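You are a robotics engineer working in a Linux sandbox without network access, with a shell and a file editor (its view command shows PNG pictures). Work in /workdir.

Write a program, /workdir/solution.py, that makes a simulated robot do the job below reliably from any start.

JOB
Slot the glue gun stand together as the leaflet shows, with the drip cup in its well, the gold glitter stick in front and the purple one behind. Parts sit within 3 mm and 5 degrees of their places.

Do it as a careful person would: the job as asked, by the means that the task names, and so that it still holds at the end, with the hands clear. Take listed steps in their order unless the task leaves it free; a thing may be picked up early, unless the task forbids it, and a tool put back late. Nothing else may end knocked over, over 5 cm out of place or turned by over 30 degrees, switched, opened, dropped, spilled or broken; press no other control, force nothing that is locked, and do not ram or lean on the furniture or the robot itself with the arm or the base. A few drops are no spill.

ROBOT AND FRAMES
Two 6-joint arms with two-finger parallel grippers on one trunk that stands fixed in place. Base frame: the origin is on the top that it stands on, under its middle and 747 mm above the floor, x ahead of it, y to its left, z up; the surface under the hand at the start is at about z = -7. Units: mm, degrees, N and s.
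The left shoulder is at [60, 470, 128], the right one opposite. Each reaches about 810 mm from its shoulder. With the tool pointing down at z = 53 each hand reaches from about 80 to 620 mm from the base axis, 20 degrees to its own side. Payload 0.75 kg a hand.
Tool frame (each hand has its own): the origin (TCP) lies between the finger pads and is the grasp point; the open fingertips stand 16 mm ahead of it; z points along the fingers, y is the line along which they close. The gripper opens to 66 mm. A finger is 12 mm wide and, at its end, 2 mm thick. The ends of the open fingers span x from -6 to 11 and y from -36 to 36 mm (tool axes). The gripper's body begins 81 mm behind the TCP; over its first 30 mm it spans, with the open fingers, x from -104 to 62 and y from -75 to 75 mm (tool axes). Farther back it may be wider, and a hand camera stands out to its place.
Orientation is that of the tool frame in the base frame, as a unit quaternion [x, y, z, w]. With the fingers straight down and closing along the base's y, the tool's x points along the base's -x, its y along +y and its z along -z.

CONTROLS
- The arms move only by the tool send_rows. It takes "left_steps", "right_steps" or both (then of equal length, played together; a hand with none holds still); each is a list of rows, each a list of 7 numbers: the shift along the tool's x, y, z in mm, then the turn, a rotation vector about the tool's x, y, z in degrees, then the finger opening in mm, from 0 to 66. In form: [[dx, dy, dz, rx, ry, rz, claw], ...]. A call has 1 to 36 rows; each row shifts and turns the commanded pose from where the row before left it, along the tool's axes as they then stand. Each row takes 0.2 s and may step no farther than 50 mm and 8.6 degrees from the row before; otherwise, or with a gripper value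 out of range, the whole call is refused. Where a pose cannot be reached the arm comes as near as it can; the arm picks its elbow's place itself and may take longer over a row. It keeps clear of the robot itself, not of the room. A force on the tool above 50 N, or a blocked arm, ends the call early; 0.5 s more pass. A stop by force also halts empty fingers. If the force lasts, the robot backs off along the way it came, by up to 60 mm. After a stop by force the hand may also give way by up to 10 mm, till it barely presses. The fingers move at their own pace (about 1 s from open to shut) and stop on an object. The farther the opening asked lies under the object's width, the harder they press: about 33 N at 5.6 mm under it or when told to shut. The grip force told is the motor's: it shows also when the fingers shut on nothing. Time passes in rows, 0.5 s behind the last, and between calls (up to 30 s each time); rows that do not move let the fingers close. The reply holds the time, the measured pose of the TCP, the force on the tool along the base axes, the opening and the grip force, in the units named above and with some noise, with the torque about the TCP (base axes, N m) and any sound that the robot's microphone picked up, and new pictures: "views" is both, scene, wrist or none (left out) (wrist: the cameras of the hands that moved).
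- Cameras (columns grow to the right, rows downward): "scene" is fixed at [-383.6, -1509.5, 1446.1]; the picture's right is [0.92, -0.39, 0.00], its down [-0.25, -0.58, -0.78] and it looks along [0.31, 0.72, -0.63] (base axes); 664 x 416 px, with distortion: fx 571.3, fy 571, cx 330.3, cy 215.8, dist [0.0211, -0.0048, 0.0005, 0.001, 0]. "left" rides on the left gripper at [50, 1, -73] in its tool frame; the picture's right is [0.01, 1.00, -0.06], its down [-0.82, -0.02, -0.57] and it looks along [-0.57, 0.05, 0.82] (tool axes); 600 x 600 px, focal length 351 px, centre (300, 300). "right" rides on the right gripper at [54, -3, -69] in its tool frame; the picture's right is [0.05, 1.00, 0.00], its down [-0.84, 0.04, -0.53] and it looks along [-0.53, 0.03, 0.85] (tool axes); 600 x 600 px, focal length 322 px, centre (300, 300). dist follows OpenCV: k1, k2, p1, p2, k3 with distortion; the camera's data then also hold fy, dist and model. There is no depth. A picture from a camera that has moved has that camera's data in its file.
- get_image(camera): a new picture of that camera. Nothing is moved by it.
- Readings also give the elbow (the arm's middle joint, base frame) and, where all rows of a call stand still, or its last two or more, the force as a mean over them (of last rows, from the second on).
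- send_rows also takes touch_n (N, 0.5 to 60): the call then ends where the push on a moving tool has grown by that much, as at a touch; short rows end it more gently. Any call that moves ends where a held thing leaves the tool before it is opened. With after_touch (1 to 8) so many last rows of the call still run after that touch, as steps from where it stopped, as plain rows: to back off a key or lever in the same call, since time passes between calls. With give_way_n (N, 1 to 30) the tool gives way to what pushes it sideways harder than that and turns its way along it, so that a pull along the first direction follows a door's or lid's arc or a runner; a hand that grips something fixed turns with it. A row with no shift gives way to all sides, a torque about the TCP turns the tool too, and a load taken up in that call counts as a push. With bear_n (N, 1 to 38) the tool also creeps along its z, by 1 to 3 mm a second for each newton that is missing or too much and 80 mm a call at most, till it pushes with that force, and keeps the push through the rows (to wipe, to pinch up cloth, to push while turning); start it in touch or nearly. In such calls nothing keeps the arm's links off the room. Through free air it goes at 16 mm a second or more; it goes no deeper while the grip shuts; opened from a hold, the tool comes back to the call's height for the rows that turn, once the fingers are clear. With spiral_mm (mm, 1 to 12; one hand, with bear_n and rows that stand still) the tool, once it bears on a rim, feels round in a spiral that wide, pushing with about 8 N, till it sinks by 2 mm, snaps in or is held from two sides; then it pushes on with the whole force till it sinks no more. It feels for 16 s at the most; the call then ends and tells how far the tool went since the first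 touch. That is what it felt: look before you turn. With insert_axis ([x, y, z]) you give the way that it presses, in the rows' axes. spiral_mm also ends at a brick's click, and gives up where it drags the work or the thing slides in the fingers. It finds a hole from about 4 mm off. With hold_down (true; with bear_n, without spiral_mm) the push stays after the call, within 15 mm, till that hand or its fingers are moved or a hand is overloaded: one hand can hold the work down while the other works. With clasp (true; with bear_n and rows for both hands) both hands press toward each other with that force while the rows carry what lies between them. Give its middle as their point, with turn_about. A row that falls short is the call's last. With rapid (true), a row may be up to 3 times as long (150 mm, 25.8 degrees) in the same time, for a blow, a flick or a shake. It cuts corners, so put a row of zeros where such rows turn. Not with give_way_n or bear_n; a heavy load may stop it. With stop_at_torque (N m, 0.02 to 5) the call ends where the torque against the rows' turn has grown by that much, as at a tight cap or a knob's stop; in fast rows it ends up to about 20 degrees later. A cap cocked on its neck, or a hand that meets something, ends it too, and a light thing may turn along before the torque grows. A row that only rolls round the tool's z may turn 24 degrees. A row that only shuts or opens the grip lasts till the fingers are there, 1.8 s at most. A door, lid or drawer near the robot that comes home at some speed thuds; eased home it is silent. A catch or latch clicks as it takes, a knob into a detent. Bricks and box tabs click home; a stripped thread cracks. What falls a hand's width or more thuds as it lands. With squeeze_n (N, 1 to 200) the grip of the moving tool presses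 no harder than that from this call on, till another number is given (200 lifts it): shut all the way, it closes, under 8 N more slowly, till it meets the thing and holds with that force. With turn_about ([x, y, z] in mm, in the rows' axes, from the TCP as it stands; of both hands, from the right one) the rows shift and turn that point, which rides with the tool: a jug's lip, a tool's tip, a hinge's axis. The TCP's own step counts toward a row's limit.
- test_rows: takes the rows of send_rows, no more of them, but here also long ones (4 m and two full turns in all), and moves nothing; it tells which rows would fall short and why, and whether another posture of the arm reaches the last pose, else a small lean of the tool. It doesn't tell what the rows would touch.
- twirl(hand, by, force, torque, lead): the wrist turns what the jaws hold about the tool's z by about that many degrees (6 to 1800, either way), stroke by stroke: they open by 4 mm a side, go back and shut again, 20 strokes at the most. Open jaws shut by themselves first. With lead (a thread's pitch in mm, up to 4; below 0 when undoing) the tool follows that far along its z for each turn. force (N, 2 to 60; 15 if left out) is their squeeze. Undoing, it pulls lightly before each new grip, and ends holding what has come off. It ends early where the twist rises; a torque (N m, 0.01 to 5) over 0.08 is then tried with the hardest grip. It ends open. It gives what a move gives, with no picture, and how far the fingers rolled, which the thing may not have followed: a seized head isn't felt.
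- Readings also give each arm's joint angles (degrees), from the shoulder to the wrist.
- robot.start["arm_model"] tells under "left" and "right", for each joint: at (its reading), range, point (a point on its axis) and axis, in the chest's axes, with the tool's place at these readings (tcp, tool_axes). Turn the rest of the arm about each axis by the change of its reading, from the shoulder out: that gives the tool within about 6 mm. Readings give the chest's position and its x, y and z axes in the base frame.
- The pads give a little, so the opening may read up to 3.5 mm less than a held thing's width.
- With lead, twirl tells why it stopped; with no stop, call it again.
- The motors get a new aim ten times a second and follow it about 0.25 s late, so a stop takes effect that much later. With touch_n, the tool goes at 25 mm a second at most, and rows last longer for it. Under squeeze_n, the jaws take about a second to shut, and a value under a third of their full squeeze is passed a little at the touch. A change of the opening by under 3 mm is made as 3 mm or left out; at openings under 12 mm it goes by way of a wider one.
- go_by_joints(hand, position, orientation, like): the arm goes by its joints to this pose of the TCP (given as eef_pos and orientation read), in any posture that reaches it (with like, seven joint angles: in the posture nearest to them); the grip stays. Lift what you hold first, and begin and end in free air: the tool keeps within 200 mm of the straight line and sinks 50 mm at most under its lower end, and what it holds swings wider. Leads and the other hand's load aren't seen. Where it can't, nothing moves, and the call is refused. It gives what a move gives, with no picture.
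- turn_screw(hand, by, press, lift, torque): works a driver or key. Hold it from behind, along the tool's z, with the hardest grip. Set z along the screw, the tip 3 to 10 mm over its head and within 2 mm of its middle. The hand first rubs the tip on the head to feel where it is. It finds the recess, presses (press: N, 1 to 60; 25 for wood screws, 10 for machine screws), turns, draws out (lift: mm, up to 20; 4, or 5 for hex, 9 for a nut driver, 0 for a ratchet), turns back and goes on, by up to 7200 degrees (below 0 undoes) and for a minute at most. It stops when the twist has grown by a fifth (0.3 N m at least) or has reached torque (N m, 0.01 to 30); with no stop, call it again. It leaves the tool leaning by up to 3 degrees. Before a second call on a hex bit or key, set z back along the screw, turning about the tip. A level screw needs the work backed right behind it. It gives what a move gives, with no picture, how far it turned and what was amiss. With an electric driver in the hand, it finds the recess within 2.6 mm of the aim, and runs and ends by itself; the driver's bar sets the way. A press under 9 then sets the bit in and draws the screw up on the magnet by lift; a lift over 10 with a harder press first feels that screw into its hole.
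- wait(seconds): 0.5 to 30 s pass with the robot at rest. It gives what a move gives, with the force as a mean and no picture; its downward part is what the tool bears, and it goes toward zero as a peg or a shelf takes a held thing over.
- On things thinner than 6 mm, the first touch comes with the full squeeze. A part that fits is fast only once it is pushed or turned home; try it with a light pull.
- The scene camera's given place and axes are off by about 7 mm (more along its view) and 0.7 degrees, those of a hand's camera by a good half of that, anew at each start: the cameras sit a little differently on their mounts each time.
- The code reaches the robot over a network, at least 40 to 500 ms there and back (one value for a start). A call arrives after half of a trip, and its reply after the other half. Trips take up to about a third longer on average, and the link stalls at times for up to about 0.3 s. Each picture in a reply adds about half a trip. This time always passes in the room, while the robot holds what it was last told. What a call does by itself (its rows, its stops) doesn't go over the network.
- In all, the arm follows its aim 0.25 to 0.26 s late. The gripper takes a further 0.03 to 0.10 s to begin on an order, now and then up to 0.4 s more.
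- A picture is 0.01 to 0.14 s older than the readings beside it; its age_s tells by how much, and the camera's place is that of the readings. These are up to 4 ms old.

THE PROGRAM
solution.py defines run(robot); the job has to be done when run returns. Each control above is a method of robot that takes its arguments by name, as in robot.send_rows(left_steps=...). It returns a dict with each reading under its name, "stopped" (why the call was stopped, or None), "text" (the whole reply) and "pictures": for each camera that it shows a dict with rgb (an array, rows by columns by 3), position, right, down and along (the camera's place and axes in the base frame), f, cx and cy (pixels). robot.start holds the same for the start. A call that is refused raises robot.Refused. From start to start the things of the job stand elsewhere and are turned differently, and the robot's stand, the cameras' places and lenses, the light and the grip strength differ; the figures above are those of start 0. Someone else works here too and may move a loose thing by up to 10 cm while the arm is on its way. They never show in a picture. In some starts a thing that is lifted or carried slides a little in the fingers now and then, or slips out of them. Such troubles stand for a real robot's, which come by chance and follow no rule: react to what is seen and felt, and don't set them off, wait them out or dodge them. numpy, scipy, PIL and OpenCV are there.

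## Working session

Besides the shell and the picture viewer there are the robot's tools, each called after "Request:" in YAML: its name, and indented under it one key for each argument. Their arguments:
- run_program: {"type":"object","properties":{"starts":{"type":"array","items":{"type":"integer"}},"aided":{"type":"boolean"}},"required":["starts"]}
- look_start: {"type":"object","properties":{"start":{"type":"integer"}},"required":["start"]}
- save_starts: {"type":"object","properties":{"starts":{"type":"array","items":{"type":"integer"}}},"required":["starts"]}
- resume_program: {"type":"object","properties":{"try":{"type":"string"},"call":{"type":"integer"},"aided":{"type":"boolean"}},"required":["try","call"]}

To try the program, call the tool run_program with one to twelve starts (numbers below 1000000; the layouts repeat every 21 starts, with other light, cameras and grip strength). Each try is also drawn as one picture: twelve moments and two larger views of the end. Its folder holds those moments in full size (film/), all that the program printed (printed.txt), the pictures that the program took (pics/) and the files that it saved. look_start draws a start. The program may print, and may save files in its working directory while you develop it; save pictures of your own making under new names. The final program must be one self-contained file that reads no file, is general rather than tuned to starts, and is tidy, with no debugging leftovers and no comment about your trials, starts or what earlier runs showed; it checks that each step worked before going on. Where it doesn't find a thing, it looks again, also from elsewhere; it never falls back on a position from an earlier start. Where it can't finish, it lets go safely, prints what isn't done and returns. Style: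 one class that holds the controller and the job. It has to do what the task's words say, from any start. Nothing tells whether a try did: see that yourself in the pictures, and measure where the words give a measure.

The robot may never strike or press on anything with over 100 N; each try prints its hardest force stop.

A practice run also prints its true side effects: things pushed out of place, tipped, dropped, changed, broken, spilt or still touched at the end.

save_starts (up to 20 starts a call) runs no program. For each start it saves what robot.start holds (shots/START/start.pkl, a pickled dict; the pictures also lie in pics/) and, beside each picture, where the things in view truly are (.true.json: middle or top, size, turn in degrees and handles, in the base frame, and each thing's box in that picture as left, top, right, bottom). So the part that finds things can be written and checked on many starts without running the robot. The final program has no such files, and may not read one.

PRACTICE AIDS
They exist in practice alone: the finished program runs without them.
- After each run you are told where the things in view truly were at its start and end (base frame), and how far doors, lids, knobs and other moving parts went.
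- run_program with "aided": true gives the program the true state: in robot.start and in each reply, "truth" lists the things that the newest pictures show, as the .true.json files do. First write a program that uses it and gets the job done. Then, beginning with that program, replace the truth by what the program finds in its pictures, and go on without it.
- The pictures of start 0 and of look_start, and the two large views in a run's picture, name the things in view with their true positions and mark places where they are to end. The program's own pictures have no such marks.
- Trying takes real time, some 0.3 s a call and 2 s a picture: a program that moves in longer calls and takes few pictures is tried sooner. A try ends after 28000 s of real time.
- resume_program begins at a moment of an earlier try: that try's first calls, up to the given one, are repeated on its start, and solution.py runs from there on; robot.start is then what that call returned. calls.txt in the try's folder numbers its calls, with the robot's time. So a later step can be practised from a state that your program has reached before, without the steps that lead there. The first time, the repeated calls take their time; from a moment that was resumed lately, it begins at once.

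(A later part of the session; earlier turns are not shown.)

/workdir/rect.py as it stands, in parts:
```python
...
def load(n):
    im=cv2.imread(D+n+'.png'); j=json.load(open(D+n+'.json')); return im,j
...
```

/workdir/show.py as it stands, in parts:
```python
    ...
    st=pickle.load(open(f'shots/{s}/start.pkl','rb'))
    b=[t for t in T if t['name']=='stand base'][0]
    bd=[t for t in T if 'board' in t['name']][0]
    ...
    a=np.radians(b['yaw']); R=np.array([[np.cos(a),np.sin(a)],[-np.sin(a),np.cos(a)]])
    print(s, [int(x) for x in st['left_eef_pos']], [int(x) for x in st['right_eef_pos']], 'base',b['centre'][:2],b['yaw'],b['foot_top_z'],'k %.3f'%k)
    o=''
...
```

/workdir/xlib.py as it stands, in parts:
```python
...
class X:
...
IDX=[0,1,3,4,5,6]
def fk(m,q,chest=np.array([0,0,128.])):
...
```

```bash
mkdir -p /workdir/src; cd /workdir
cat > src/core.py <<'E'
import itertools
from types import SimpleNamespace as Record

import cv2
import numpy as np
from scipy.spatial.transform import Rotation

DEG = np.pi / 180


# ---------------------------------------------------------------- poses (4 x 4, mm)

def pose(p=(0, 0, 0), rot=None, yaw=0.0):
    T = np.eye(4)
    T[:3, :3] = turn([0, 0, yaw]) if rot is None else rot
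    T[:3, 3] = p
    return T


def turn(degrees):
    return cv2.Rodrigues(np.array(degrees, float) * DEG)[0]


def turn_of(rot):
    return Rotation.from_matrix(rot[:3, :3]).as_rotvec() / DEG


def yaw_of(T):
    return np.arctan2(T[1, 0], T[0, 0]) / DEG


def inv(T):
    return pose(-T[:3, :3].T @ T[:3, 3], T[:3, :3].T)


def apply(T, points):
    return np.asarray(points, float) @ T[:3, :3].T + T[:3, 3]


def nudged(T, step, about=None):
    """T shifted by step[:3] and turned by step[3:] about a point, all in the outer frame."""
    about = T[:3, 3] if about is None else np.asarray(about, float)
    rot = turn(step[3:]) if len(step) > 3 else np.eye(3)
    return pose(about + step[:3] - rot @ about, rot) @ T


def step_to(goal, T):
    return np.r_[goal[:3, 3] - T[:3, 3], turn_of(goal[:3, :3] @ T[:3, :3].T)]


def length(v):
    return np.linalg.norm(v, axis=-1)


def unit(v):
    return v / (length(v)[..., None] + 1e-12)


# ---------------------------------------------------------------- shapes

def circle(x, y, r, n=32):
    a = np.arange(n) * 2 * np.pi / n
    return np.c_[x + r * np.cos(a), y + r * np.sin(a)]


def oblong(x, y, w, h, r=0.0):
    arc = np.linspace(0, 90, 4) if r else np.zeros(1)
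    return np.array([[x + sx * (w / 2 - r) + r * np.cos((a + 90 * i) * DEG),
                      y + sy * (h / 2 - r) + r * np.sin((a + 90 * i) * DEG)]
                     for i, (sx, sy) in enumerate([(1, 1), (-1, 1), (-1, -1), (1, -1)]) for a in arc])


def prism(outline, low, high, holes=(), axes=(0, 1, 2), gap=2.0):
    """An outline drawn out along axes[2]. Its edges are rows of: point, direction, the two faces' normals, crease."""
    loops = [np.array(outline, float)] + [np.array(hole, float)[::-1] for hole in holes]
    edges = []

    def spread(span):
        n = max(1, round(span / gap))
        return (np.arange(n) + 0.5) / n * span

    for is_hole, loop in enumerate(loops):
        runs = np.roll(loop, -1, 0) - loop
        along = unit(runs)
        out = np.c_[along[:, 1], -along[:, 0]]
        for i, corner in enumerate(loop):
            for level, up in [(high, 1)] if is_hole else [(high, 1), (low, -1)]:
                edges += [[*(corner + s * along[i]), level, *along[i], 0, 0, 0, up, *out[i], 0, 1]
                          for s in spread(length(runs[i]))]
            if out[i - 1] @ along[i] < 0:
                edges += [[*corner, low + s, 0, 0, 1, *out[i - 1], 0, *out[i], 0, out[i - 1] @ out[i] < 0.6]
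                          for s in spread(high - low)]
    edges, order = np.array(edges), np.argsort(axes)
    at, along, face_a, face_b = (edges[:, i:i + 3][:, order] for i in (0, 3, 6, 9))
    return Record(at=at, along=along, face_a=face_a, face_b=face_b, crease=edges[:, 12] > 0, axes=list(axes),
                  starts=np.vstack(loops), runs=np.vstack([np.roll(loop, -1, 0) - loop for loop in loops]),
                  box=np.array([[*loops[0].min(0), low], [*loops[0].max(0), high]]))


def blocks(solid, points, eye):
    """Which of the lines of sight from the points to the eye pass through the solid."""
    p, d = points[:, solid.axes], (eye - points)[:, solid.axes] + 1e-9
    bounds = (solid.box[:, None] - p) / d
    enter, leave = np.maximum(bounds.min(0).max(1), 0), np.minimum(bounds.max(0).min(1), 1)
    hit = enter < leave
    if hit.any():
        a = (p + enter[:, None] * d)[hit, None, :2] - solid.starts
        d, e = d[hit, None, :2], solid.runs
        det = e[:, 0] * d[..., 1] - e[:, 1] * d[..., 0] + 1e-12
        on_edge = (a[..., 0] * d[..., 1] - a[..., 1] * d[..., 0]) / det
        on_ray = (a[..., 0] * e[:, 1] - a[..., 1] * e[:, 0]) / det
        crossed = (on_edge >= 0) & (on_edge < 1) & (on_ray > -1e-7)
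        hit[hit] = (crossed.sum(1) % 2 == 1) | (crossed & (on_ray < (leave - enter)[hit, None])).any(1)
    return hit


# ---------------------------------------------------------------- fitting shapes to pictures

def project(view, points):
    q = apply(inv(view.T), points)
    return view.f * q[..., :2] / np.maximum(q[..., 2:], 1.0) + view.centre


def pick(image, uv):
    u, v = (np.clip(np.rint(uv[..., i]).astype(int), 0, image.shape[1 - i] - 1) for i in (0, 1))
    return image[v, u]


def edge_maps(image):
    """How strong an edge each pixel has, for eight directions, at three degrees of blur."""
    gx, gy = (cv2.Sobel(cv2.GaussianBlur(image, (0, 0), 1.0), -1, *d, scale=1 / 8) for d in ((1, 0), (0, 1)))
    xx, yy, xy = (gx * gx).sum(2), (gy * gy).sum(2), (gx * gy).sum(2)
    size, angle = np.sqrt(xx + yy), np.arctan2(2 * xy, xx - yy)
    size = size ** 2 / (size ** 2 + 0.03 ** 2) * (size / (cv2.dilate(size, np.ones((5, 5))) + 1e-6)) ** 2
    maps = np.dstack([size * np.maximum(np.cos(angle - i * np.pi / 4), 0) ** 2 for i in range(8)])
    return [cv2.GaussianBlur(cv2.dilate(maps, np.ones((n, n))), (0, 0), n / 2) for n in (9, 5, 3)]


def seen_edges(view, body, T, others=()):
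    """The edge points of a body at T that the view shows, with their pixels and the normals there."""
    eye = apply(inv(T), view.T[:3, 3]) / body.scale
    rows = []
    for s in body.solids:
        a, b = (((eye - s.at) * n).sum(1) > 0 for n in (s.face_a, s.face_b))
        rows.append(np.c_[s.at, s.along, unit(s.face_a + s.face_b), a ^ b][(a ^ b) | (a & s.crease)])
    rows = np.vstack(rows)
    at, along, out = apply(T, rows[:, :3] * body.scale), rows[:, 3:6] @ T[:3, :3].T, rows[:, 6:9] @ T[:3, :3].T
    uv = project(view, at)
    run = project(view, at + along) - uv
    keep = pick(view.free, uv) & (length(run) > 0.25) & (apply(inv(view.T), at)[:, 2] > 15)
    for thing, where in [(body, T)] + [(o, o.T) for o in others if o is not body]:
        back = inv(where)
        for s in thing.solids:
            keep[keep] = ~blocks(s, apply(back, (at + 0.3 * out)[keep]) / thing.scale,
                                 apply(back, view.T[:3, 3]) / thing.scale)
    normal = unit(np.c_[run[:, 1], -run[:, 0]])
    normal *= np.where(((project(view, at + out) - uv) * normal).sum(1) < 0, -1, 1)[:, None]
    return Record(at=at[keep], uv=uv[keep], normal=normal[keep], rim=rows[keep, 9] > 0)


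def joined(records):
    return Record(**{key: np.concatenate([getattr(r, key) for r in records]) for key in vars(records[0])})


def pixel_rates(view, at, about):
    """Pixels moved per mm of shift and per degree of turn about a point."""
    q = apply(inv(view.T), at)
    rate = np.zeros((len(at), 2, 3))
    rate[:, 0, 0] = rate[:, 1, 1] = 1
    rate[:, :, 2] = -q[:, :2] / q[:, 2:]
    rate = rate * (view.f / q[:, 2, None, None]) @ view.T[:3, :3].T
    return np.dstack([rate, np.cross((at - about)[:, None], rate) * DEG])


def edge_offsets(view, edges, reach):
    """For each edge point, how many pixels along its normal the picture's edge lies, and how clear that is."""
    s = np.arange(-reach - 1.5, reach + 1.6, 0.5)
    tangent = edges.normal[:, ::-1] * [1, -1]
    line = edges.uv[:, None] + s[:, None] * edges.normal[:, None]
    strips = [cv2.remap(view.image, (line + t * tangent[:, None]).astype("f4"), None, cv2.INTER_CUBIC,
                        borderMode=cv2.BORDER_REPLICATE) for t in (-1.5, 0, 1.5)]
    profile = sum(strips) / 3
    slope = length(profile[:, 2:] - profile[:, :-2])
    askew = length(strips[2] - strips[0])[:, 2:-2] / 3
    left, mid, right = slope[:, :-2], slope[:, 1:-1], slope[:, 2:]
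    peak = (mid >= left) & (mid > right) & (askew < 0.6 * mid)
    clear = peak * mid ** 2 / (mid ** 2 + 0.035 ** 2)
    best = np.arange(len(mid)), np.argmax(clear * mid ** 0.3 * np.exp(-0.7 * (s[2:-2] / reach) ** 2), 1)
    fine = (left - right)[best] / np.minimum((left - 2 * mid + right)[best], -1e-6) / 4
    return s[2:-2][best[1]] + np.clip(fine, -0.5, 0.5), clear[best]


def rough_steps(views, edges, about, sigma, rng, keep=3):
    """The few steps within sigma that lay the edges best on the pictures' edges: a random search, coarse to fine."""
    sets = []
    for view, e in zip(views, edges):
        if view.maps is None:
            view.maps = edge_maps(view.image)
        i = rng.permutation(len(e.at))[:200]
        bins = np.rint(np.arctan2(e.normal[i, 1], e.normal[i, 0]) / (np.pi / 8)).astype(int) % 8
        sets.append((view, e.uv[i], pixel_rates(view, e.at[i], about), bins))
    rates = np.vstack([rate.reshape(-1, 6) for _, _, rate, _ in sets])
    if len(rates) < 20:
        return [np.zeros(6)]
    metric = 2 * rates.T @ rates / len(rates)
    steps = np.vstack([np.zeros(6), rng.normal(size=(2500, 6)) * sigma])
    for level, radius in ((0, 6.0), (0, 4.0), (1, 2.5), (1, 1.5), (2, 1.0), (2, 1.0)):
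        score = -0.004 * ((steps / sigma) ** 2).sum(1)
        for view, uv, rate, bins in sets:
            px = np.clip(uv[..., None] + rate @ steps.T + 0.5, 0, len(view.free) - 1).astype(int)
            score += view.maps[level][px[:, 1], px[:, 0], bins[:, None]].sum(0) * 2 / len(rates)
        left, best = steps[np.argsort(-score)[:400]], []
        while len(left) and len(best) < 12:
            best.append(left[0])
            d = left - left[0]
            left = left[(d @ metric * d).sum(1) > max(radius, 2.5) ** 2]
        spread = np.linalg.cholesky(np.linalg.inv(3 * metric / radius ** 2 + np.diag(2 / sigma ** 2)))
        steps = np.vstack([best, np.repeat(best, 60, 0) + rng.normal(size=(60 * len(best), 6)) @ spread.T])
    return best[:keep]


def fit(views, edges_at, about, sigma, rough=True):
    """The rigid motion, of about sigma, that lays edges_at(view, motion) on the edges in the pictures."""
    sigma, about, results = np.array(sigma, float), np.array(about, float), []
    starts = [np.zeros(6)]
    if rough:
        starts = rough_steps(views, [edges_at(v, np.eye(4)) for v in views], about, sigma, np.random.default_rng(0))
    for step in starts:
        for reach, scale in ((5, 2.0), (3, 1.2), (2, 0.7), (2, 0.5)):
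            rates, offsets, clear = [np.zeros((0, 6))], [np.zeros(0)], [np.zeros(0)]
            for view in views:
                e = edges_at(view, nudged(np.eye(4), step, about))
                if len(e.at):
                    rates.append((pixel_rates(view, e.at, about + step[:3]) * e.normal[..., None]).sum(1))
                    for store, values in zip((offsets, clear), edge_offsets(view, e, reach)):
                        store.append(values)
            rates, offsets, clear = np.vstack(rates), np.concatenate(offsets), np.concatenate(clear)
            change = np.zeros(6)
            for _ in range(6):
                weight = clear / (1 + ((offsets - rates @ change) / scale) ** 2) ** 1.5
                normal = (rates.T * weight) @ rates / 2 + np.diag(1 / sigma ** 2)
                change = np.linalg.solve(normal, (rates.T * weight) @ offsets / 2 - step / sigma ** 2)
            step = step + change
        met = (clear * np.exp(-0.5 * (offsets - rates @ change) ** 2 / 0.8 ** 2)).sum()
        results.append(Record(motion=nudged(np.eye(4), step, about), step=step, count=len(clear),
                              match=met / (len(clear) + 10), spread=np.sqrt(np.diag(np.linalg.inv(normal)))))
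    return max(results, key=lambda r: r.match - 0.003 * ((r.step / sigma) ** 2).sum())


def fit_body(views, body, T, sigma, others=(), about=(0, 0, 0), rough=True):
    """A body's pose near T; sigma is in mm and degrees along and about the body's own axes."""
    local = [Record(**{**vars(v), "T": inv(T) @ v.T}) for v in views]
    near = [Record(**{**vars(o), "T": inv(T) @ o.T}) for o in others if o is not body]
    result = fit(local, lambda v, motion: seen_edges(v, body, motion, near), about, sigma, rough)
    for view, copy in zip(views, local):
        view.maps = copy.maps
    result.T = T @ result.motion
    return result


def fit_camera(view, bodies, sigma, others=(), rough=True):
    """A camera's pose from the bodies whose places are known."""
    def edges_at(v, motion):
        moved = Record(**{**vars(v), "T": inv(motion) @ v.T})
        e = joined([seen_edges(moved, b, b.T, [*bodies, *others]) for b in bodies])
        e.at = apply(motion, e.at)
        return e

    result = fit([view], edges_at, view.T[:3, 3], sigma, rough)
    result.T = inv(result.motion) @ view.T
    return result
E
cat > dev.py <<'E'
import sys,pickle,json,time
sys.path.insert(0,'/workdir/src')
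from core import *
np.set_printoptions(precision=2,suppress=True,linewidth=170)
def mkview(p,TRW=np.eye(4)):
    rgb=p['rgb'];im=np.log(cv2.GaussianBlur(rgb.astype('f4'),(0,0),.6)+60)
    free=np.zeros(rgb.shape[:2],bool);free[4:-4,4:-4]=True
    T=pose(p['position'],Rotation.from_matrix(np.array([p['right'],p['down'],p['along']]).T).as_matrix())
    return Record(rgb=rgb,image=im,free=free,T=inv(TRW)@T,read=T,f=p['f'],centre=np.array([p['cx'],p['cy']])-.5,maps=None)
def draw(v,bodies,others=(),s=2,crop=None):
    im=cv2.resize(v.rgb[...,::-1],None,fx=s,fy=s,interpolation=cv2.INTER_CUBIC)
    cs,_=cv2.findContours(cv2.resize(v.free.astype('u1'),None,fx=s,fy=s),cv2.RETR_LIST,1);cv2.drawContours(im,cs,-1,(255,128,0),1)
    for b in bodies:
        e=seen_edges(v,b,b.T,[*bodies,*others])
        if not len(e.at): continue
        o,c=edge_offsets(v,e,2)
        for uv,oo,cc in zip(e.uv,o,c):
            cv2.circle(im,tuple(np.rint(((uv+.5)*s-.5)*8).astype(int)),7,(0,255,0) if abs(oo)<.8 and cc>.3 else (0,0,255),-1,cv2.LINE_AA,3)
    im=im[::-1,::-1]
    if crop is not None: im=im[int(crop[1]*s):int(crop[3]*s),int(crop[0]*s):int(crop[2]*s)]
    return im.copy()
def truthW(T):
    b=[t for t in T if t['name']=='stand base'][0];bd=[t for t in T if 'stand project board' in t['name']][0]
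    return pose([*b['centre'][:2],b['foot_top_z'][1]],yaw=b['yaw']),bd['size'][0]/840
def darkfree(v):
    g=cv2.GaussianBlur(v.rgb,(0,0),1).astype(int);m=((g.max(2)<75)&(g.max(2)-g.min(2)<16)).astype('u1')
    m=cv2.morphologyEx(m,cv2.MORPH_OPEN,np.ones((7,7)));n,l,st,_=cv2.connectedComponentsWithStats(m)
    m=(st[:,4]>3000)[l]&(l>0); v.free&=cv2.dilate(m.astype('u1'),np.ones((11,11)))==0
E
cat > t1.py <<'E'
from dev import *
def base(k): return Record(scale=k,T=np.eye(4),solids=[prism(oblong(0,0,200,110,6),-18,0,[circle(-63.5,0,24,48)]+[h for s in(1,-1) for h in(oblong(-6,22*s,20.8,6.8),oblong(40.5,22*s,30.8,6.8),circle(85.5,30*s,6,16))],gap=3)])
def rack(k): return Record(scale=k,T=np.eye(4),solids=[prism(o,-18,0,gap=3) for o in[oblong(-230,-45,102,22,3),oblong(-230,40,102,22,3),oblong(190,-20,22,88,3),oblong(265,-20,22,88,3),oblong(210,115,72,24,3)]])
if __name__=='__main__':
  M,L,T=pickle.load(open('runs/003_start0/moves.pkl','rb'));W,k=truthW(T)
  log=pickle.load(open('runs/002_start0/log.pkl','rb'));ims=[]
  for i in (4,7,12,13):
    l=log[i];v=mkview(l['pictures'][l['cam']],W);darkfree(v);t=time.time()
    r=fit_camera(v,[base(k)],[8,8,8,3,3,3]);v.T=r.T;r2=fit_camera(v,[base(k)],[8,8,8,3,3,3],rough=False);v.T=r2.T
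    print(i,r.step,r.match,r2.match,r.count,r.spread,time.time()-t);ims.append(draw(v,[base(k),rack(k)],s=1.4))
  cv2.imwrite('pics/a.png',np.vstack([np.hstack(ims[:2]),np.hstack(ims[2:])]))
E
python t1.py
```

```text
4 [ 0.21 -3.45 -3.72  1.81  1.51  1.9 ] 0.887574374524707 0.887809543139752 324 [0.46 1.04 0.32 0.31 0.13 0.06] 0.20495104789733887
7 [ 0.68 -2.35 -2.47  1.14  2.11  1.18] 0.8352860060373908 0.8369733989221938 418 [0.51 1.14 0.96 0.26 0.12 0.12] 0.17189621925354004
12 [ 4.03 -3.83 -1.4   1.49  2.29 -0.63] 0.7863128213376336 0.7877425237452406 418 [0.53 1.04 0.82 0.26 0.11 0.12] 0.16152691841125488
13 [-0.22 -3.6   0.03 -0.87  3.91  1.09] 0.6423630980049833 0.6528567503025817 68 [3.6  6.04 2.71 1.13 0.9  0.94] 0.12447142601013184
```

View /workdir/pics/a.png

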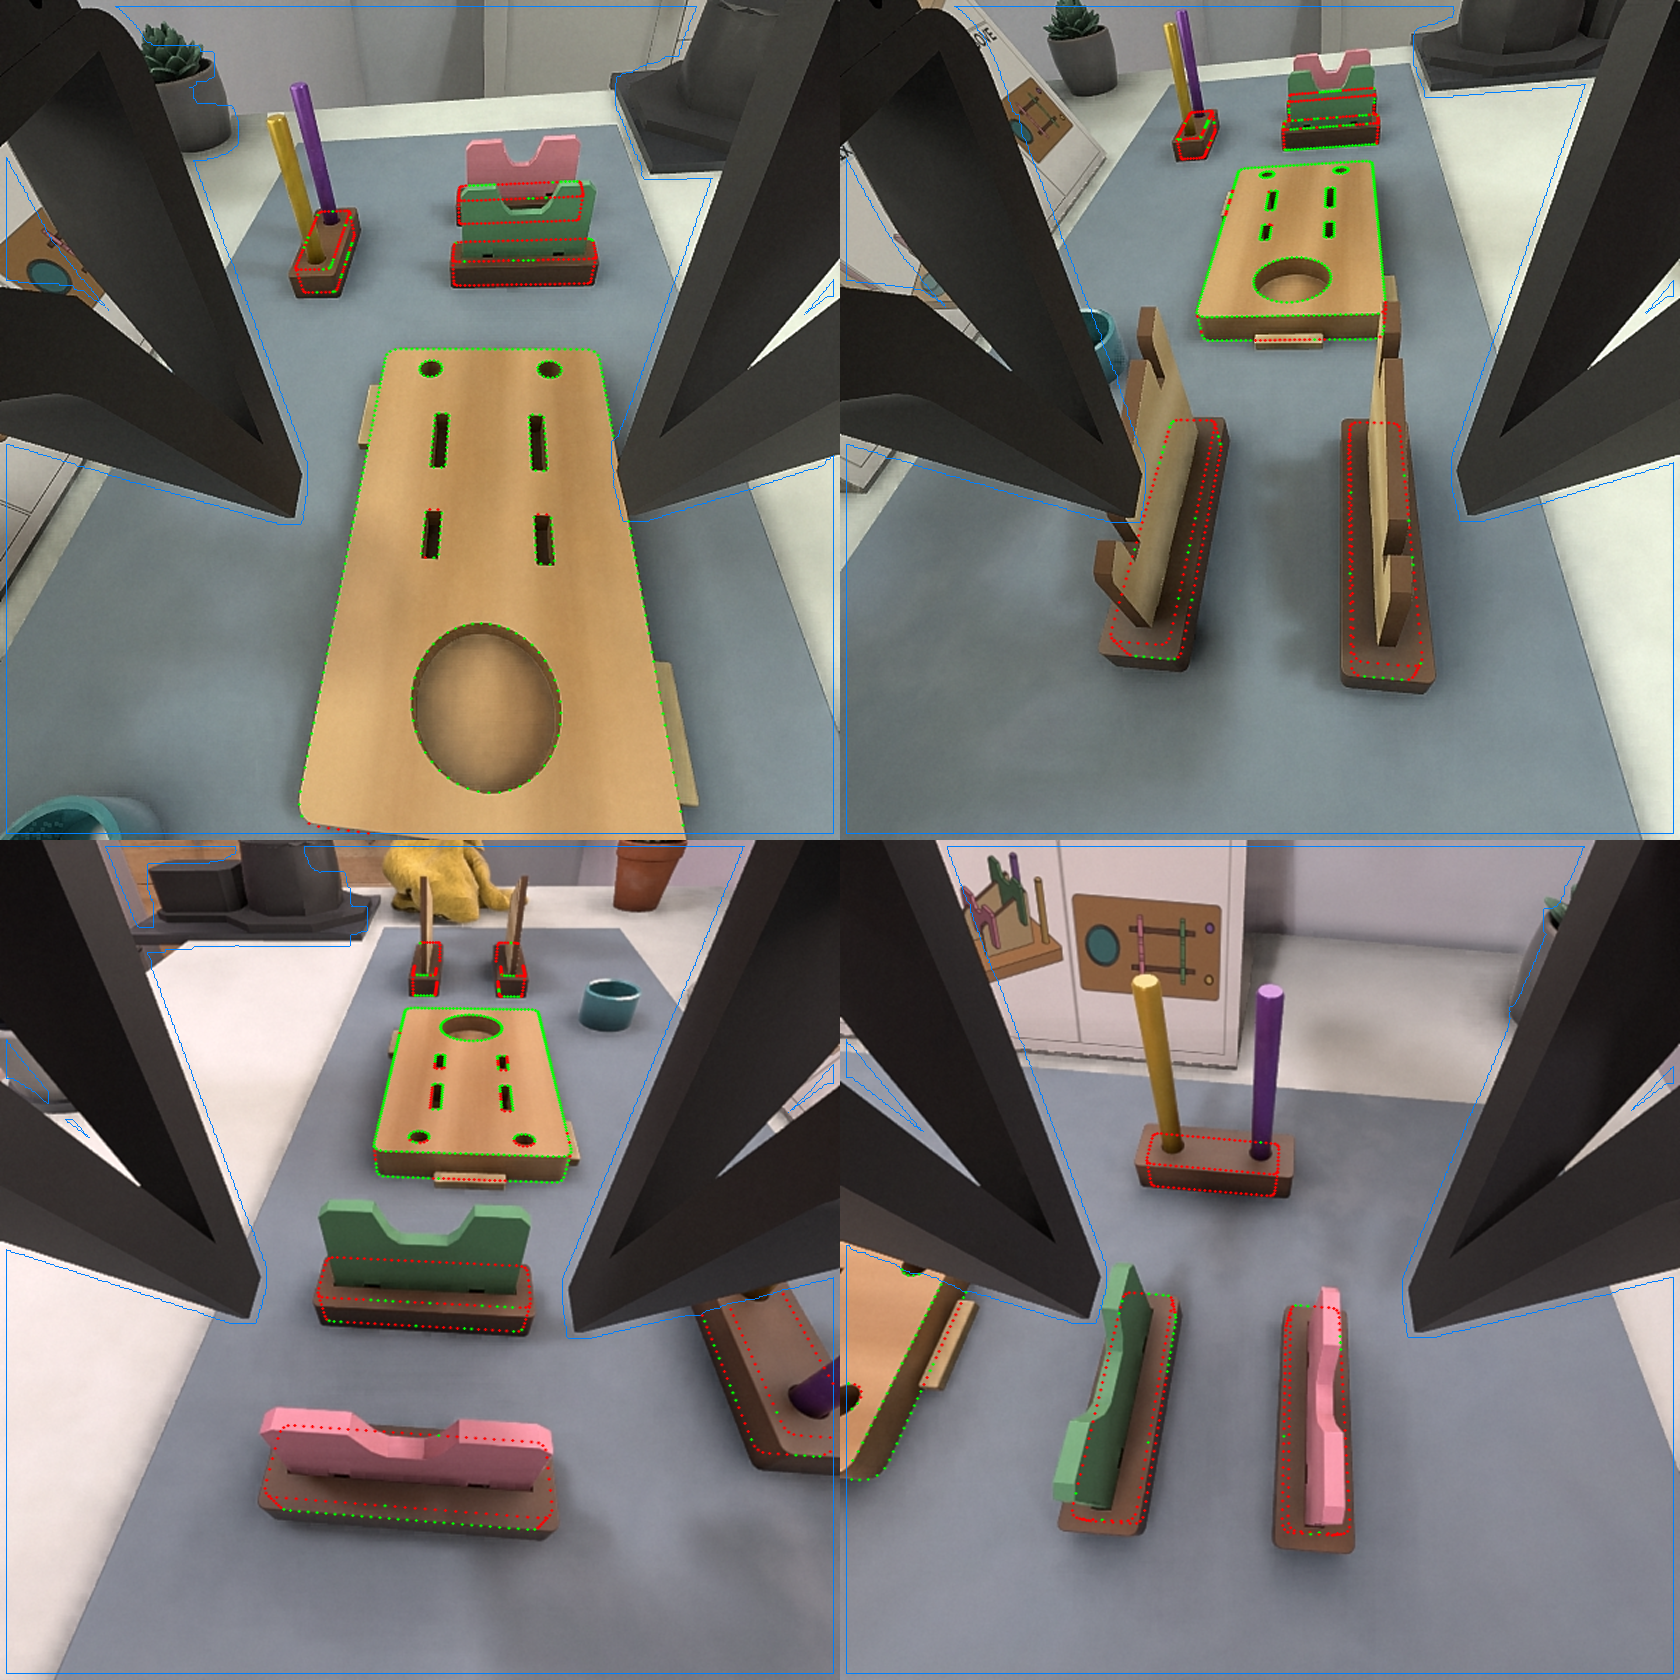

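```bash
cd /workdir; cat >> dev.py <<'E'
from scipy.spatial import cKDTree
def prep(rgb,gamma=1.0):
    im=cv2.GaussianBlur((rgb.astype('f4')/255)**gamma,(0,0),.6)
    return im/(cv2.GaussianBlur(im.mean(2),(0,0),12)[...,None]*gamma+.25**gamma)
def bundle(build,P,views,fixed=(),reaches=(6,4,3,2,2,2),camsig=(8,8,8,3,3,3),psig=3,verbose=True):
    """build(P)->bodies (or function of view if takes two args)"""
    keys=[k for k in P if k not in fixed]
    def pts(bs): return np.vstack([apply(b.T,s.at*b.scale) for b in bs for s in b.solids])
    for reach in reaches:
        bs=build(P);X=pts(bs);D=np.zeros((len(X),3,len(keys)))
        for j,k in enumerate(keys):
            for h in(1e-4,-1e-4):
                Y=pts(build({**P,k:P[k]+h}))
                if Y.shape==X.shape and abs(Y-X).max()<.01: D[...,j]=(Y-X)/h;break
        tree=cKDTree(X);H=np.eye(len(keys))/psig**2;g=np.zeros(len(keys));st=[];ms=[]
        for v in views:
            e=joined([seen_edges(v,b,b.T,bs) for b in bs]);o,c=edge_offsets(v,e,reach)
            A=(pixel_rates(v,e.at,v.T[:3,3])*e.normal[...,None]).sum(1);B=np.einsum('ni,nij->nj',A[:,:3],D[tree.query(e.at)[1]])
            w=c/(1+(o/(reach/3))**2)**1.5;Ai=np.linalg.inv((A.T*w)@A+np.diag(1/np.array(camsig,float)**2));AB=(A.T*w)@B;ga=(A.T*w)@o
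            H+=(B.T*w)@B-AB.T@Ai@AB;g+=(B.T*w)@o-AB.T@Ai@ga;st.append((Ai,AB,ga));v.match=(c*np.exp(-.5*o**2/.64)).mean();ms.append(v.match)
        d=np.linalg.solve(H,g)
        for k,x in zip(keys,d):P[k]+=x
        for v,(Ai,AB,ga) in zip(views,st): v.T=inv(nudged(np.eye(4),Ai@(ga-AB@d),v.T[:3,3]))@v.T
    if verbose: print('match %.3f'%np.mean(ms),' '.join('%s=%.2f'%(k,P[k]) for k in keys))
    return P
E
cat > t2.py <<'E'
from dev import *
from t1 import base
def mk(k):
  def build(p):
    p=Record(**p)
    B=[prism(oblong(0,0,p.L,p.W,p.r),-p.H,0,[circle(p.wx,0,p.wr,48)]+[h for s in(1,-1) for h in(oblong(p.s1,p.sy*s,p.l1,p.sw),oblong(p.s2,p.sy*s,p.l2,p.sw),circle(p.hx,p.hy*s,p.hr,16))],gap=3)]
    B+=[prism(o,-p.H,z,gap=4) for o,z in[(oblong(p.ax,p.ay1,p.al,p.aw,3),p.az),(oblong(p.ax,p.ay2,p.al,p.aw,3),p.az),(oblong(p.bx1,p.by,p.bw,p.bl,3),p.bz),(oblong(p.bx2,p.by,p.bw,p.bl,3),p.bz),(oblong(p.cx,p.cy,p.cl,p.cw,3),p.cz),
      (oblong(-p.ex,0,p.ew,p.el),p.ez),(oblong(p.ex,0,p.ew,p.el),p.ez),(oblong(p.fx1,-p.fy,p.el,p.ew),p.ez),(oblong(p.fx2,p.fy,p.el,p.ew),p.ez)]]
    B+=[prism(oblong(p.ox,p.oy,p.ol,p.ow),-p.H-p.ot,-p.H,gap=12)]
    return [Record(scale=k,T=np.eye(4),solids=B)]
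  return build
P0=dict(L=200,W=110,r=6,H=18,wx=-63.5,wr=24,s1=-6,s2=40.5,sy=22,l1=20.8,l2=30.8,sw=6.8,hx=85.5,hy=30,hr=6,ax=-230,ay1=-45,ay2=40,al=108,aw=26,az=0,bx1=190,bx2=265,by=-20,bw=25,bl=93,bz=0,cx=210,cy=115,cl=84,cw=32,cz=0,ex=105,ew=8,el=40,ez=-10,fx1=-65,fx2=65,fy=60,ox=0,oy=40,ol=840,ow=310,ot=9)
if __name__=='__main__':
 for s in(0,1):
  M,L,T=pickle.load(open(f'runs/003_start{s}/moves.pkl','rb'));W,k=truthW(T)
  log=pickle.load(open(f'runs/003_start{s}/log.pkl','rb'))
  if s==0: log+=pickle.load(open('runs/002_start0/log.pkl','rb'))[3:14]
  V=[]
  for l in log:
    v=mkview(l['pictures'][l['cam']],W);darkfree(v);v.image=prep(v.rgb)
    r=fit_camera(v,[base(k)],[8,8,8,3,3,3]);v.T=r.T;v.match=r.match;v.maps=None;v.l={a:l[a] for a in('cam','tag','prev')};V.append(v)
  print(np.array([v.match for v in V]))
  U=[v for v in V if v.match>.55 and v.l['tag']!='sweep']
  for gm in(2.2,1.5,1):
    for v in U:v.image=prep(v.rgb,gm)
    P=bundle(mk(k),dict(P0),U,fixed=['L'])
  for v in V:v.image=None
  pickle.dump((V,P,W,k,M),open(f'pics/V{s}.pkl','wb'))
E
time python t2.py
```

```text
[0.91 0.9  0.91 0.91 0.9  0.9  0.9  0.91 0.9  0.9  0.89 0.9  0.91 0.91 0.9  0.91 0.9  0.91 0.91 0.91 0.91 0.82 0.9  0.89 0.85 0.83 0.89 0.87 0.89 0.85 0.89 0.88 0.85
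 0.89 0.89 0.84 0.8  0.87 0.57 0.74 0.76 0.76 0.87 0.88 0.86 0.86 0.85 0.85 0.86 0.86 0.85 0.85 0.87 0.87 0.87 0.86 0.86 0.88 0.88 0.87 0.87 0.86 0.87 0.91 0.87 0.87
 0.86 0.85 0.89 0.9  0.88 0.85 0.89 0.89 0.83 0.88 0.89 0.88 0.86 0.83 0.84 0.89 0.85 0.87 0.88 0.89 0.88 0.84 0.85 0.46 0.45 0.72 0.58 0.85 0.66]
match 0.857 W=109.97 r=5.79 H=18.37 wx=-64.07 wr=24.11 s1=-7.01 s2=40.06 sy=22.03 l1=20.76 l2=30.75 sw=6.68 hx=85.11 hy=30.04 hr=6.08 ax=-230.16 ay1=-45.16 ay2=39.84 al=109.76 aw=30.07 az=-2.00 bx1=190.22 bx2=265.29 by=-20.12 bw=27.98 bl=92.05 bz=-2.19 cx=210.24 cy=115.16 cl=85.04 cw=31.69 cz=-0.07 ex=105.64 ew=7.65 el=39.49 ez=-12.22 fx1=-65.05 fx2=65.04 fy=60.60 ox=-0.16 oy=39.81 ol=840.48 ow=309.84 ot=9.00
match 0.858 W=109.99 r=5.82 H=18.34 wx=-64.06 wr=24.08 s1=-7.01 s2=40.05 sy=22.03 l1=20.65 l2=30.63 sw=6.58 hx=85.09 hy=30.03 hr=6.03 ax=-230.15 ay1=-45.15 ay2=39.85 al=109.86 aw=29.99 az=-2.05 bx1=190.17 bx2=265.20 by=-20.12 bw=27.96 bl=91.99 bz=-2.21 cx=210.13 cy=115.11 cl=84.98 cw=31.68 cz=-0.06 ex=105.62 ew=7.65 el=39.54 ez=-12.21 fx1=-65.03 fx2=65.04 fy=60.61 ox=-0.14 oy=39.79 ol=840.09 ow=309.71 ot=9.00
match 0.851 W=110.01 r=5.85 H=18.32 wx=-64.04 wr=24.07 s1=-7.01 s2=40.04 sy=22.03 l1=20.54 l2=30.52 sw=6.49 hx=85.07 hy=30.03 hr=5.98 ax=-230.12 ay1=-45.13 ay2=39.85 al=109.90 aw=29.93 az=-2.08 bx1=190.12 bx2=265.12 by=-20.12 bw=27.95 bl=91.93 bz=-2.22 cx=210.07 cy=115.07 cl=84.96 cw=31.67 cz=-0.08 ex=105.60 ew=7.70 el=39.58 ez=-12.20 fx1=-65.03 fx2=65.03 fy=60.58 ox=-0.13 oy=39.78 ol=839.81 ow=309.61 ot=9.00
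[0.8  0.79 0.78 0.77 0.77 0.78 0.77 0.76 0.77 0.78 0.77 0.78 0.79 0.77 0.77 0.77 0.78 0.78 0.78 0.78 0.78 0.79 0.8  0.78 0.76 0.8  0.8  0.83 0.81 0.8  0.78 0.76 0.79
 0.8  0.77 0.74 0.75 0.79 0.5  0.46 0.51 0.72 0.87 0.85 0.86 0.85 0.85 0.85 0.85 0.85 0.84 0.86 0.84 0.86 0.87 0.86 0.87 0.88 0.88 0.88 0.88 0.88 0.87 0.88 0.86 0.82
 0.87 0.86 0.88 0.89 0.85 0.83 0.87 0.87 0.79 0.86 0.88 0.86 0.83 0.81 0.63 0.65 0.67 0.83]
match 0.835 W=109.97 r=5.86 H=18.53 wx=-64.07 wr=24.06 s1=-7.04 s2=40.03 sy=22.02 l1=20.74 l2=30.76 sw=6.65 hx=85.09 hy=30.03 hr=6.09 ax=-230.18 ay1=-45.08 ay2=39.85 al=109.76 aw=30.04 az=-2.06 bx1=190.28 bx2=265.51 by=-20.12 bw=28.22 bl=91.99 bz=-2.29 cx=210.29 cy=115.15 cl=85.13 cw=31.76 cz=-0.00 ex=105.64 ew=7.49 el=39.49 ez=-12.16 fx1=-65.06 fx2=65.03 fy=60.67 ox=0.23 oy=39.89 ol=841.71 ow=310.01 ot=9.00
match 0.830 W=110.02 r=5.96 H=18.50 wx=-64.04 wr=24.00 s1=-7.04 s2=40.02 sy=22.02 l1=20.52 l2=30.57 sw=6.45 hx=85.05 hy=30.03 hr=5.99 ax=-229.97 ay1=-45.04 ay2=39.82 al=109.72 aw=29.95 az=-2.06 bx1=190.17 bx2=265.30 by=-20.11 bw=28.23 bl=91.84 bz=-2.35 cx=210.14 cy=115.06 cl=85.02 cw=31.72 cz=-0.06 ex=105.56 ew=7.63 el=39.59 ez=-12.16 fx1=-65.02 fx2=65.00 fy=60.61 ox=0.26 oy=39.87 ol=841.20 ow=309.81 ot=9.00
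match 0.813 W=110.07 r=6.03 H=18.43 wx=-64.01 wr=23.95 s1=-7.04 s2=40.01 sy=22.01 l1=20.28 l2=30.37 sw=6.24 hx=85.03 hy=30.03 hr=5.91 ax=-229.82 ay1=-45.00 ay2=39.78 al=109.67 aw=29.89 az=-2.07 bx1=190.10 bx2=265.17 by=-20.10 bw=28.23 bl=91.71 bz=-2.38 cx=210.02 cy=114.98 cl=84.95 cw=31.69 cz=-0.09 ex=105.50 ew=7.73 el=39.66 ez=-12.15 fx1=-64.98 fx2=64.99 fy=60.56 ox=0.29 oy=39.86 ol=840.70 ow=309.61 ot=9.00
real	1m10.323s
user	1m18.175s
sys	0m2.399s
```

```bash
cd /workdir; cat > t3.py <<'E'
from dev import *
from xlib import fk,ik,IDX
def skew(v): return np.array([[0,-v[2],v[1]],[v[2],0,-v[0]],[-v[1],v[0],0]])
for s in (0,1):
  V,P,W,k,M=pickle.load(open(f'pics/V{s}.pkl','rb'))
  for h in('left','right'):
    A=[];b=[];sw=[];Q=[]
    for v in V:
        if v.l['cam']!=h or v.match<.6: continue
        r=v.l['prev'];T=pose(r[h+'_eef_pos'],Rotation.from_quat(r[h+'_orientation']).as_matrix())
        q=np.array(r[h+'_joint angles'])[IDX];J=fk(M[h],q)[2]*np.array([DEG]*3+[1]*3)[:,None]
        Tt=W@v.T@inv(v.read)@T;e=step_to(Tt,T)
        if v.l['tag']=='sweep': sw.append(e);continue
        R=T[:3,:3];Z=np.zeros((3,3));ua=np.sin(q[1]*DEG+.2);fa=np.sin((q[1]+q[2])*DEG)
        A.append(np.hstack([J,np.vstack([np.eye(3),Z]),np.vstack([R,Z]),np.vstack([Z,R])[:,:2],J[:,1:2]*(ua-.6),J[:,2:3]*(fa-.95)]));b.append(e);Q.append(q)
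    A=np.array(A);b=np.array(b);w=np.array([1,1,1,4,4,4])
    pr=np.r_[[2]*6,[3]*6,[2,2,3,3]]
    x=np.linalg.lstsq(np.vstack([(A*w[:,None]).reshape(-1,16),np.diag(1/pr)]),np.r_[(b*w).ravel(),np.zeros(16)],rcond=None)[0]
    print(s,h,'raw mean',b.mean(0),'sd',b.std(0),'res',(b-A@x).std(0));print('   ',x)
    sw=np.array(sw)
    print('  sweep sd',sw.std(0))
    if s==0 and h=='left':
        print((sw-sw.mean(0)).T.round(1))
        print(np.c_[Q,b,b-A@x][:22].round(1))
E
python t3.py
```

```text
0 left raw mean [ 0.87 -0.95  4.65 -1.96  1.59 -2.03] sd [1.24 1.04 0.65 0.48 0.4  0.54] res [0.23 0.22 0.2  0.06 0.04 0.05]
    [-0.47 -0.41  0.47  2.6  -0.46 -2.53  3.69  2.6   1.27 -1.74  0.56 -2.57 -0.16 -0.34  0.02  0.28]
  sweep sd [0.14 0.27 0.15 0.09 0.08 0.08]
[[ 0.1  0.2  0.  -0.  -0.1  0.1  0.1 -0.4 -0.1 -0.  -0.1  0.   0.1  0.1  0.1 -0.   0.   0.   0.1 -0.2 -0.1]
 [ 0.  -0.  -0.3 -0.4 -0.5 -0.2 -0.5 -0.4 -0.   0.1  0.2  0.1  0.1  0.3  0.3  0.3  0.3  0.3  0.1  0.2  0.1]
 [-0.   0.3 -0.   0.   0.1  0.1  0.1  0.3  0.  -0.1  0.   0.  -0.1  0.  -0.1 -0.2 -0.2 -0.2 -0.   0.2 -0.1]
 [ 0.  -0.  -0.  -0.1 -0.1 -0.2 -0.1 -0.1 -0.1 -0.1 -0.  -0.   0.   0.1  0.1  0.2  0.2  0.1  0.1  0.1  0. ]
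 [-0.  -0.   0.   0.1  0.1  0.1  0.1  0.2  0.1  0.1  0.   0.   0.  -0.  -0.1 -0.1 -0.1 -0.1 -0.1 -0.1 -0. ]
 [-0.1 -0.   0.   0.1  0.1  0.1  0.1  0.1  0.1  0.1  0.   0.   0.  -0.1 -0.1 -0.1 -0.1 -0.1 -0.1 -0.1 -0. ]]
[[ 63.5  35.7  53.8  -7.9  87.2  61.5   0.5   1.5   4.1  -1.    1.9  -2.1  -0.3   0.2  -0.   -0.    0.    0. ]
 [ 54.9  22.3  66.6  -0.1  79.    0.7   1.2  -0.2   5.3  -1.7   1.1  -2.    0.5   0.1   0.   -0.    0.    0. ]
 [ 61.3  50.2  13.3  -5.5 109.9  42.4   2.5   0.1   5.3  -1.1   1.4  -3.1   0.4  -0.2   0.2   0.    0.1   0.1]
 [ 54.5  14.   81.1  -0.3  86.3  11.6   0.4  -0.8   4.2  -2.    1.6  -1.8  -0.1   0.1  -0.1  -0.    0.    0. ]
 [ 65.3  22.7  65.4  -0.1  87.  -12.4  -0.5  -0.6   5.2  -1.7   1.7  -2.1  -0.2  -0.1   0.2  -0.1  -0.1  -0. ]
 [ 49.3   9.9  81.3   1.9  84.  -32.5   0.4  -1.5   5.1  -2.3   1.3  -2.    0.5   0.4   0.2  -0.    0.   -0. ]
 [ 55.9  29.7  60.8   0.1  87.  -29.7   0.4  -1.2   4.9  -2.1   1.7  -2.    0.3   0.2  -0.1  -0.    0.   -0. ]
 [ 59.8  25.3  60.4  -3.3  96.6 -46.7  -0.7  -1.4   4.2  -2.    2.2  -2.3   0.2   0.2   0.1  -0.1   0.    0. ]
 [ 58.   33.6  47.9  -0.1 100.   10.7   1.   -0.4   5.   -1.9   1.7  -2.4  -0.2   0.4   0.1  -0.    0.    0. ]
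 [ 58.6  33.6  49.2  -6.2  88.3  36.6   1.1   0.7   4.2  -1.2   1.5  -2.3   0.    0.2  -0.3  -0.    0.1   0. ]
 [ 56.5  49.4  14.9   1.7 116.6  37.6   3.    0.    5.3  -1.7   1.5  -3.1   0.3  -0.1  -0.3  -0.    0.1   0.1]
 [ 58.6  29.9  54.8   3.5 105.8  23.2   1.5  -0.3   4.6  -2.2   2.   -2.2   0.    0.3  -0.2  -0.1   0.    0. ]
 [ 61.6  35.4  52.2  -2.7  96.4  -9.5   0.2  -1.1   4.5  -1.8   2.   -2.2  -0.3   0.1   0.2  -0.   -0.    0. ]
 [ 59.9  52.2  13.1  -1.4 121.5   1.4   2.8  -1.5   5.1  -1.8   1.9  -3.1   0.2  -0.4   0.2   0.    0.1   0.1]
 [ 63.   35.   71.   -2.3  68.7 -47.5  -0.8  -0.6   5.1  -1.7   1.9  -1.4  -0.3   0.    0.2  -0.    0.   -0.1]
 [ 60.5  31.4  77.3  -2.   65.9 -50.1  -0.5  -0.8   4.7  -1.8   1.8  -1.3  -0.1  -0.1  -0.3  -0.1   0.1  -0.1]
 [ 57.6  27.9  83.7  -1.7  62.9 -53.   -0.3  -0.9   4.8  -1.9   1.6  -1.2  -0.   -0.1  -0.2  -0.    0.   -0.1]
 [ 36.8   9.1  87.9   5.9  97.5  15.    2.1  -2.4   4.   -2.8   1.   -1.7  -0.   -0.2  -0.3   0.1   0.   -0.1]
 [ 36.8   9.1  87.9   6.   97.8  15.2   2.2  -2.6   4.2  -2.8   1.   -1.7   0.   -0.4  -0.    0.2  -0.   -0.1]
 [ 36.8   9.1  87.9   6.   97.8  15.2   2.1  -2.4   4.2  -2.8   1.   -1.7   0.   -0.2  -0.1   0.1  -0.   -0. ]
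 [ 36.8   9.1  88.    6.   97.8  15.1   2.2  -2.5   4.1  -2.8   1.   -1.7   0.1  -0.2  -0.1   0.1  -0.   -0.1]
 [ 65.   57.2  15.3 -11.3 120.9 -23.6   1.6  -1.9   3.4  -1.6   2.7  -2.8  -0.2  -0.1   0.2  -0.    0.1   0.1]]
0 right raw mean [ 8.15 -3.33 -1.52 -2.71  0.65 -0.03] sd [4.13 4.44 0.89 0.41 0.52 0.47] res [0.12 0.23 0.17 0.03 0.03 0.02]
    [-0.06  0.14  0.03 -1.29  2.54  0.23  6.09  1.44  0.53 -8.18 -0.79  0.63 -0.03 -0.19 -0.11  0.36]
  sweep sd [0.19 0.17 0.17 0.04 0.11 0.1 ]
1 left raw mean [ 1.52  5.7   0.21 -2.22  4.68 -0.6 ] sd [1.55 2.27 0.62 0.73 0.36 1.05] res [0.26 0.24 0.23 0.05 0.05 0.06]
    [-1.83 -0.29  0.02  5.27  1.43 -2.26  3.48  3.43 -0.73 -2.11  1.92  1.02  0.04 -0.28 -0.12 -0.45]
  sweep sd [0.18 0.17 0.63 0.06 0.22 0.11]
1 right raw mean [-1.15 -1.46 -4.29 -2.27 -1.34 -0.42] sd [0.95 2.17 0.79 0.25 0.3  0.34] res [0.36 0.3  0.24 0.07 0.04 0.06]
    [ 0.72  0.43 -0.06 -2.39  0.58  1.26  0.68  1.23  0.39  1.7   3.29  1.7   0.06  0.01  0.03 -0.02]
  sweep sd [0.13 0.27 0.13 0.06 0.09 0.08]
```

```bash
cd /workdir; cat > t4.py <<'E'
from dev import *
off={(0,'left'):[-1.74,.56,-2.57],(0,'right'):[-8.18,-.79,.63],(1,'left'):[-2.11,1.92,1.02],(1,'right'):[1.7,3.29,1.7]}
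G=[]
for s in (0,1):
  V,P,W,k,M=pickle.load(open(f'pics/V{s}.pkl','rb'))
  for v in V:
    if v.l['tag']=='g':
        h=v.l['cam'];r=v.l['prev'];T=pose(r[h+'_eef_pos'],Rotation.from_quat(r[h+'_orientation']).as_matrix())
        v.T=pose(off[s,h])@inv(T)@v.read;v.g=r[h+'_grip_width'];v.free[:]=True;G.append(v)
if __name__=='__main__':
  f=lambda v:((v.rgb[::-1,::-1,::-1][:400]/255)**.55*255).astype('u1')
  cv2.imwrite('pics/a.png',np.vstack([np.hstack([f(G[i]) for i in r]) for r in([4,5,7],[0,1,3],[12,14,15])]))
  for i in(0,4,8,12):print(G[i].T[:3,3])
E
python t4.py
```

```text
[ 48.37   1.44 -75.69]
[ 46.01  -4.03 -68.66]
[ 52.14  -0.7  -70.51]
[ 50.9   11.46 -65.7 ]
```

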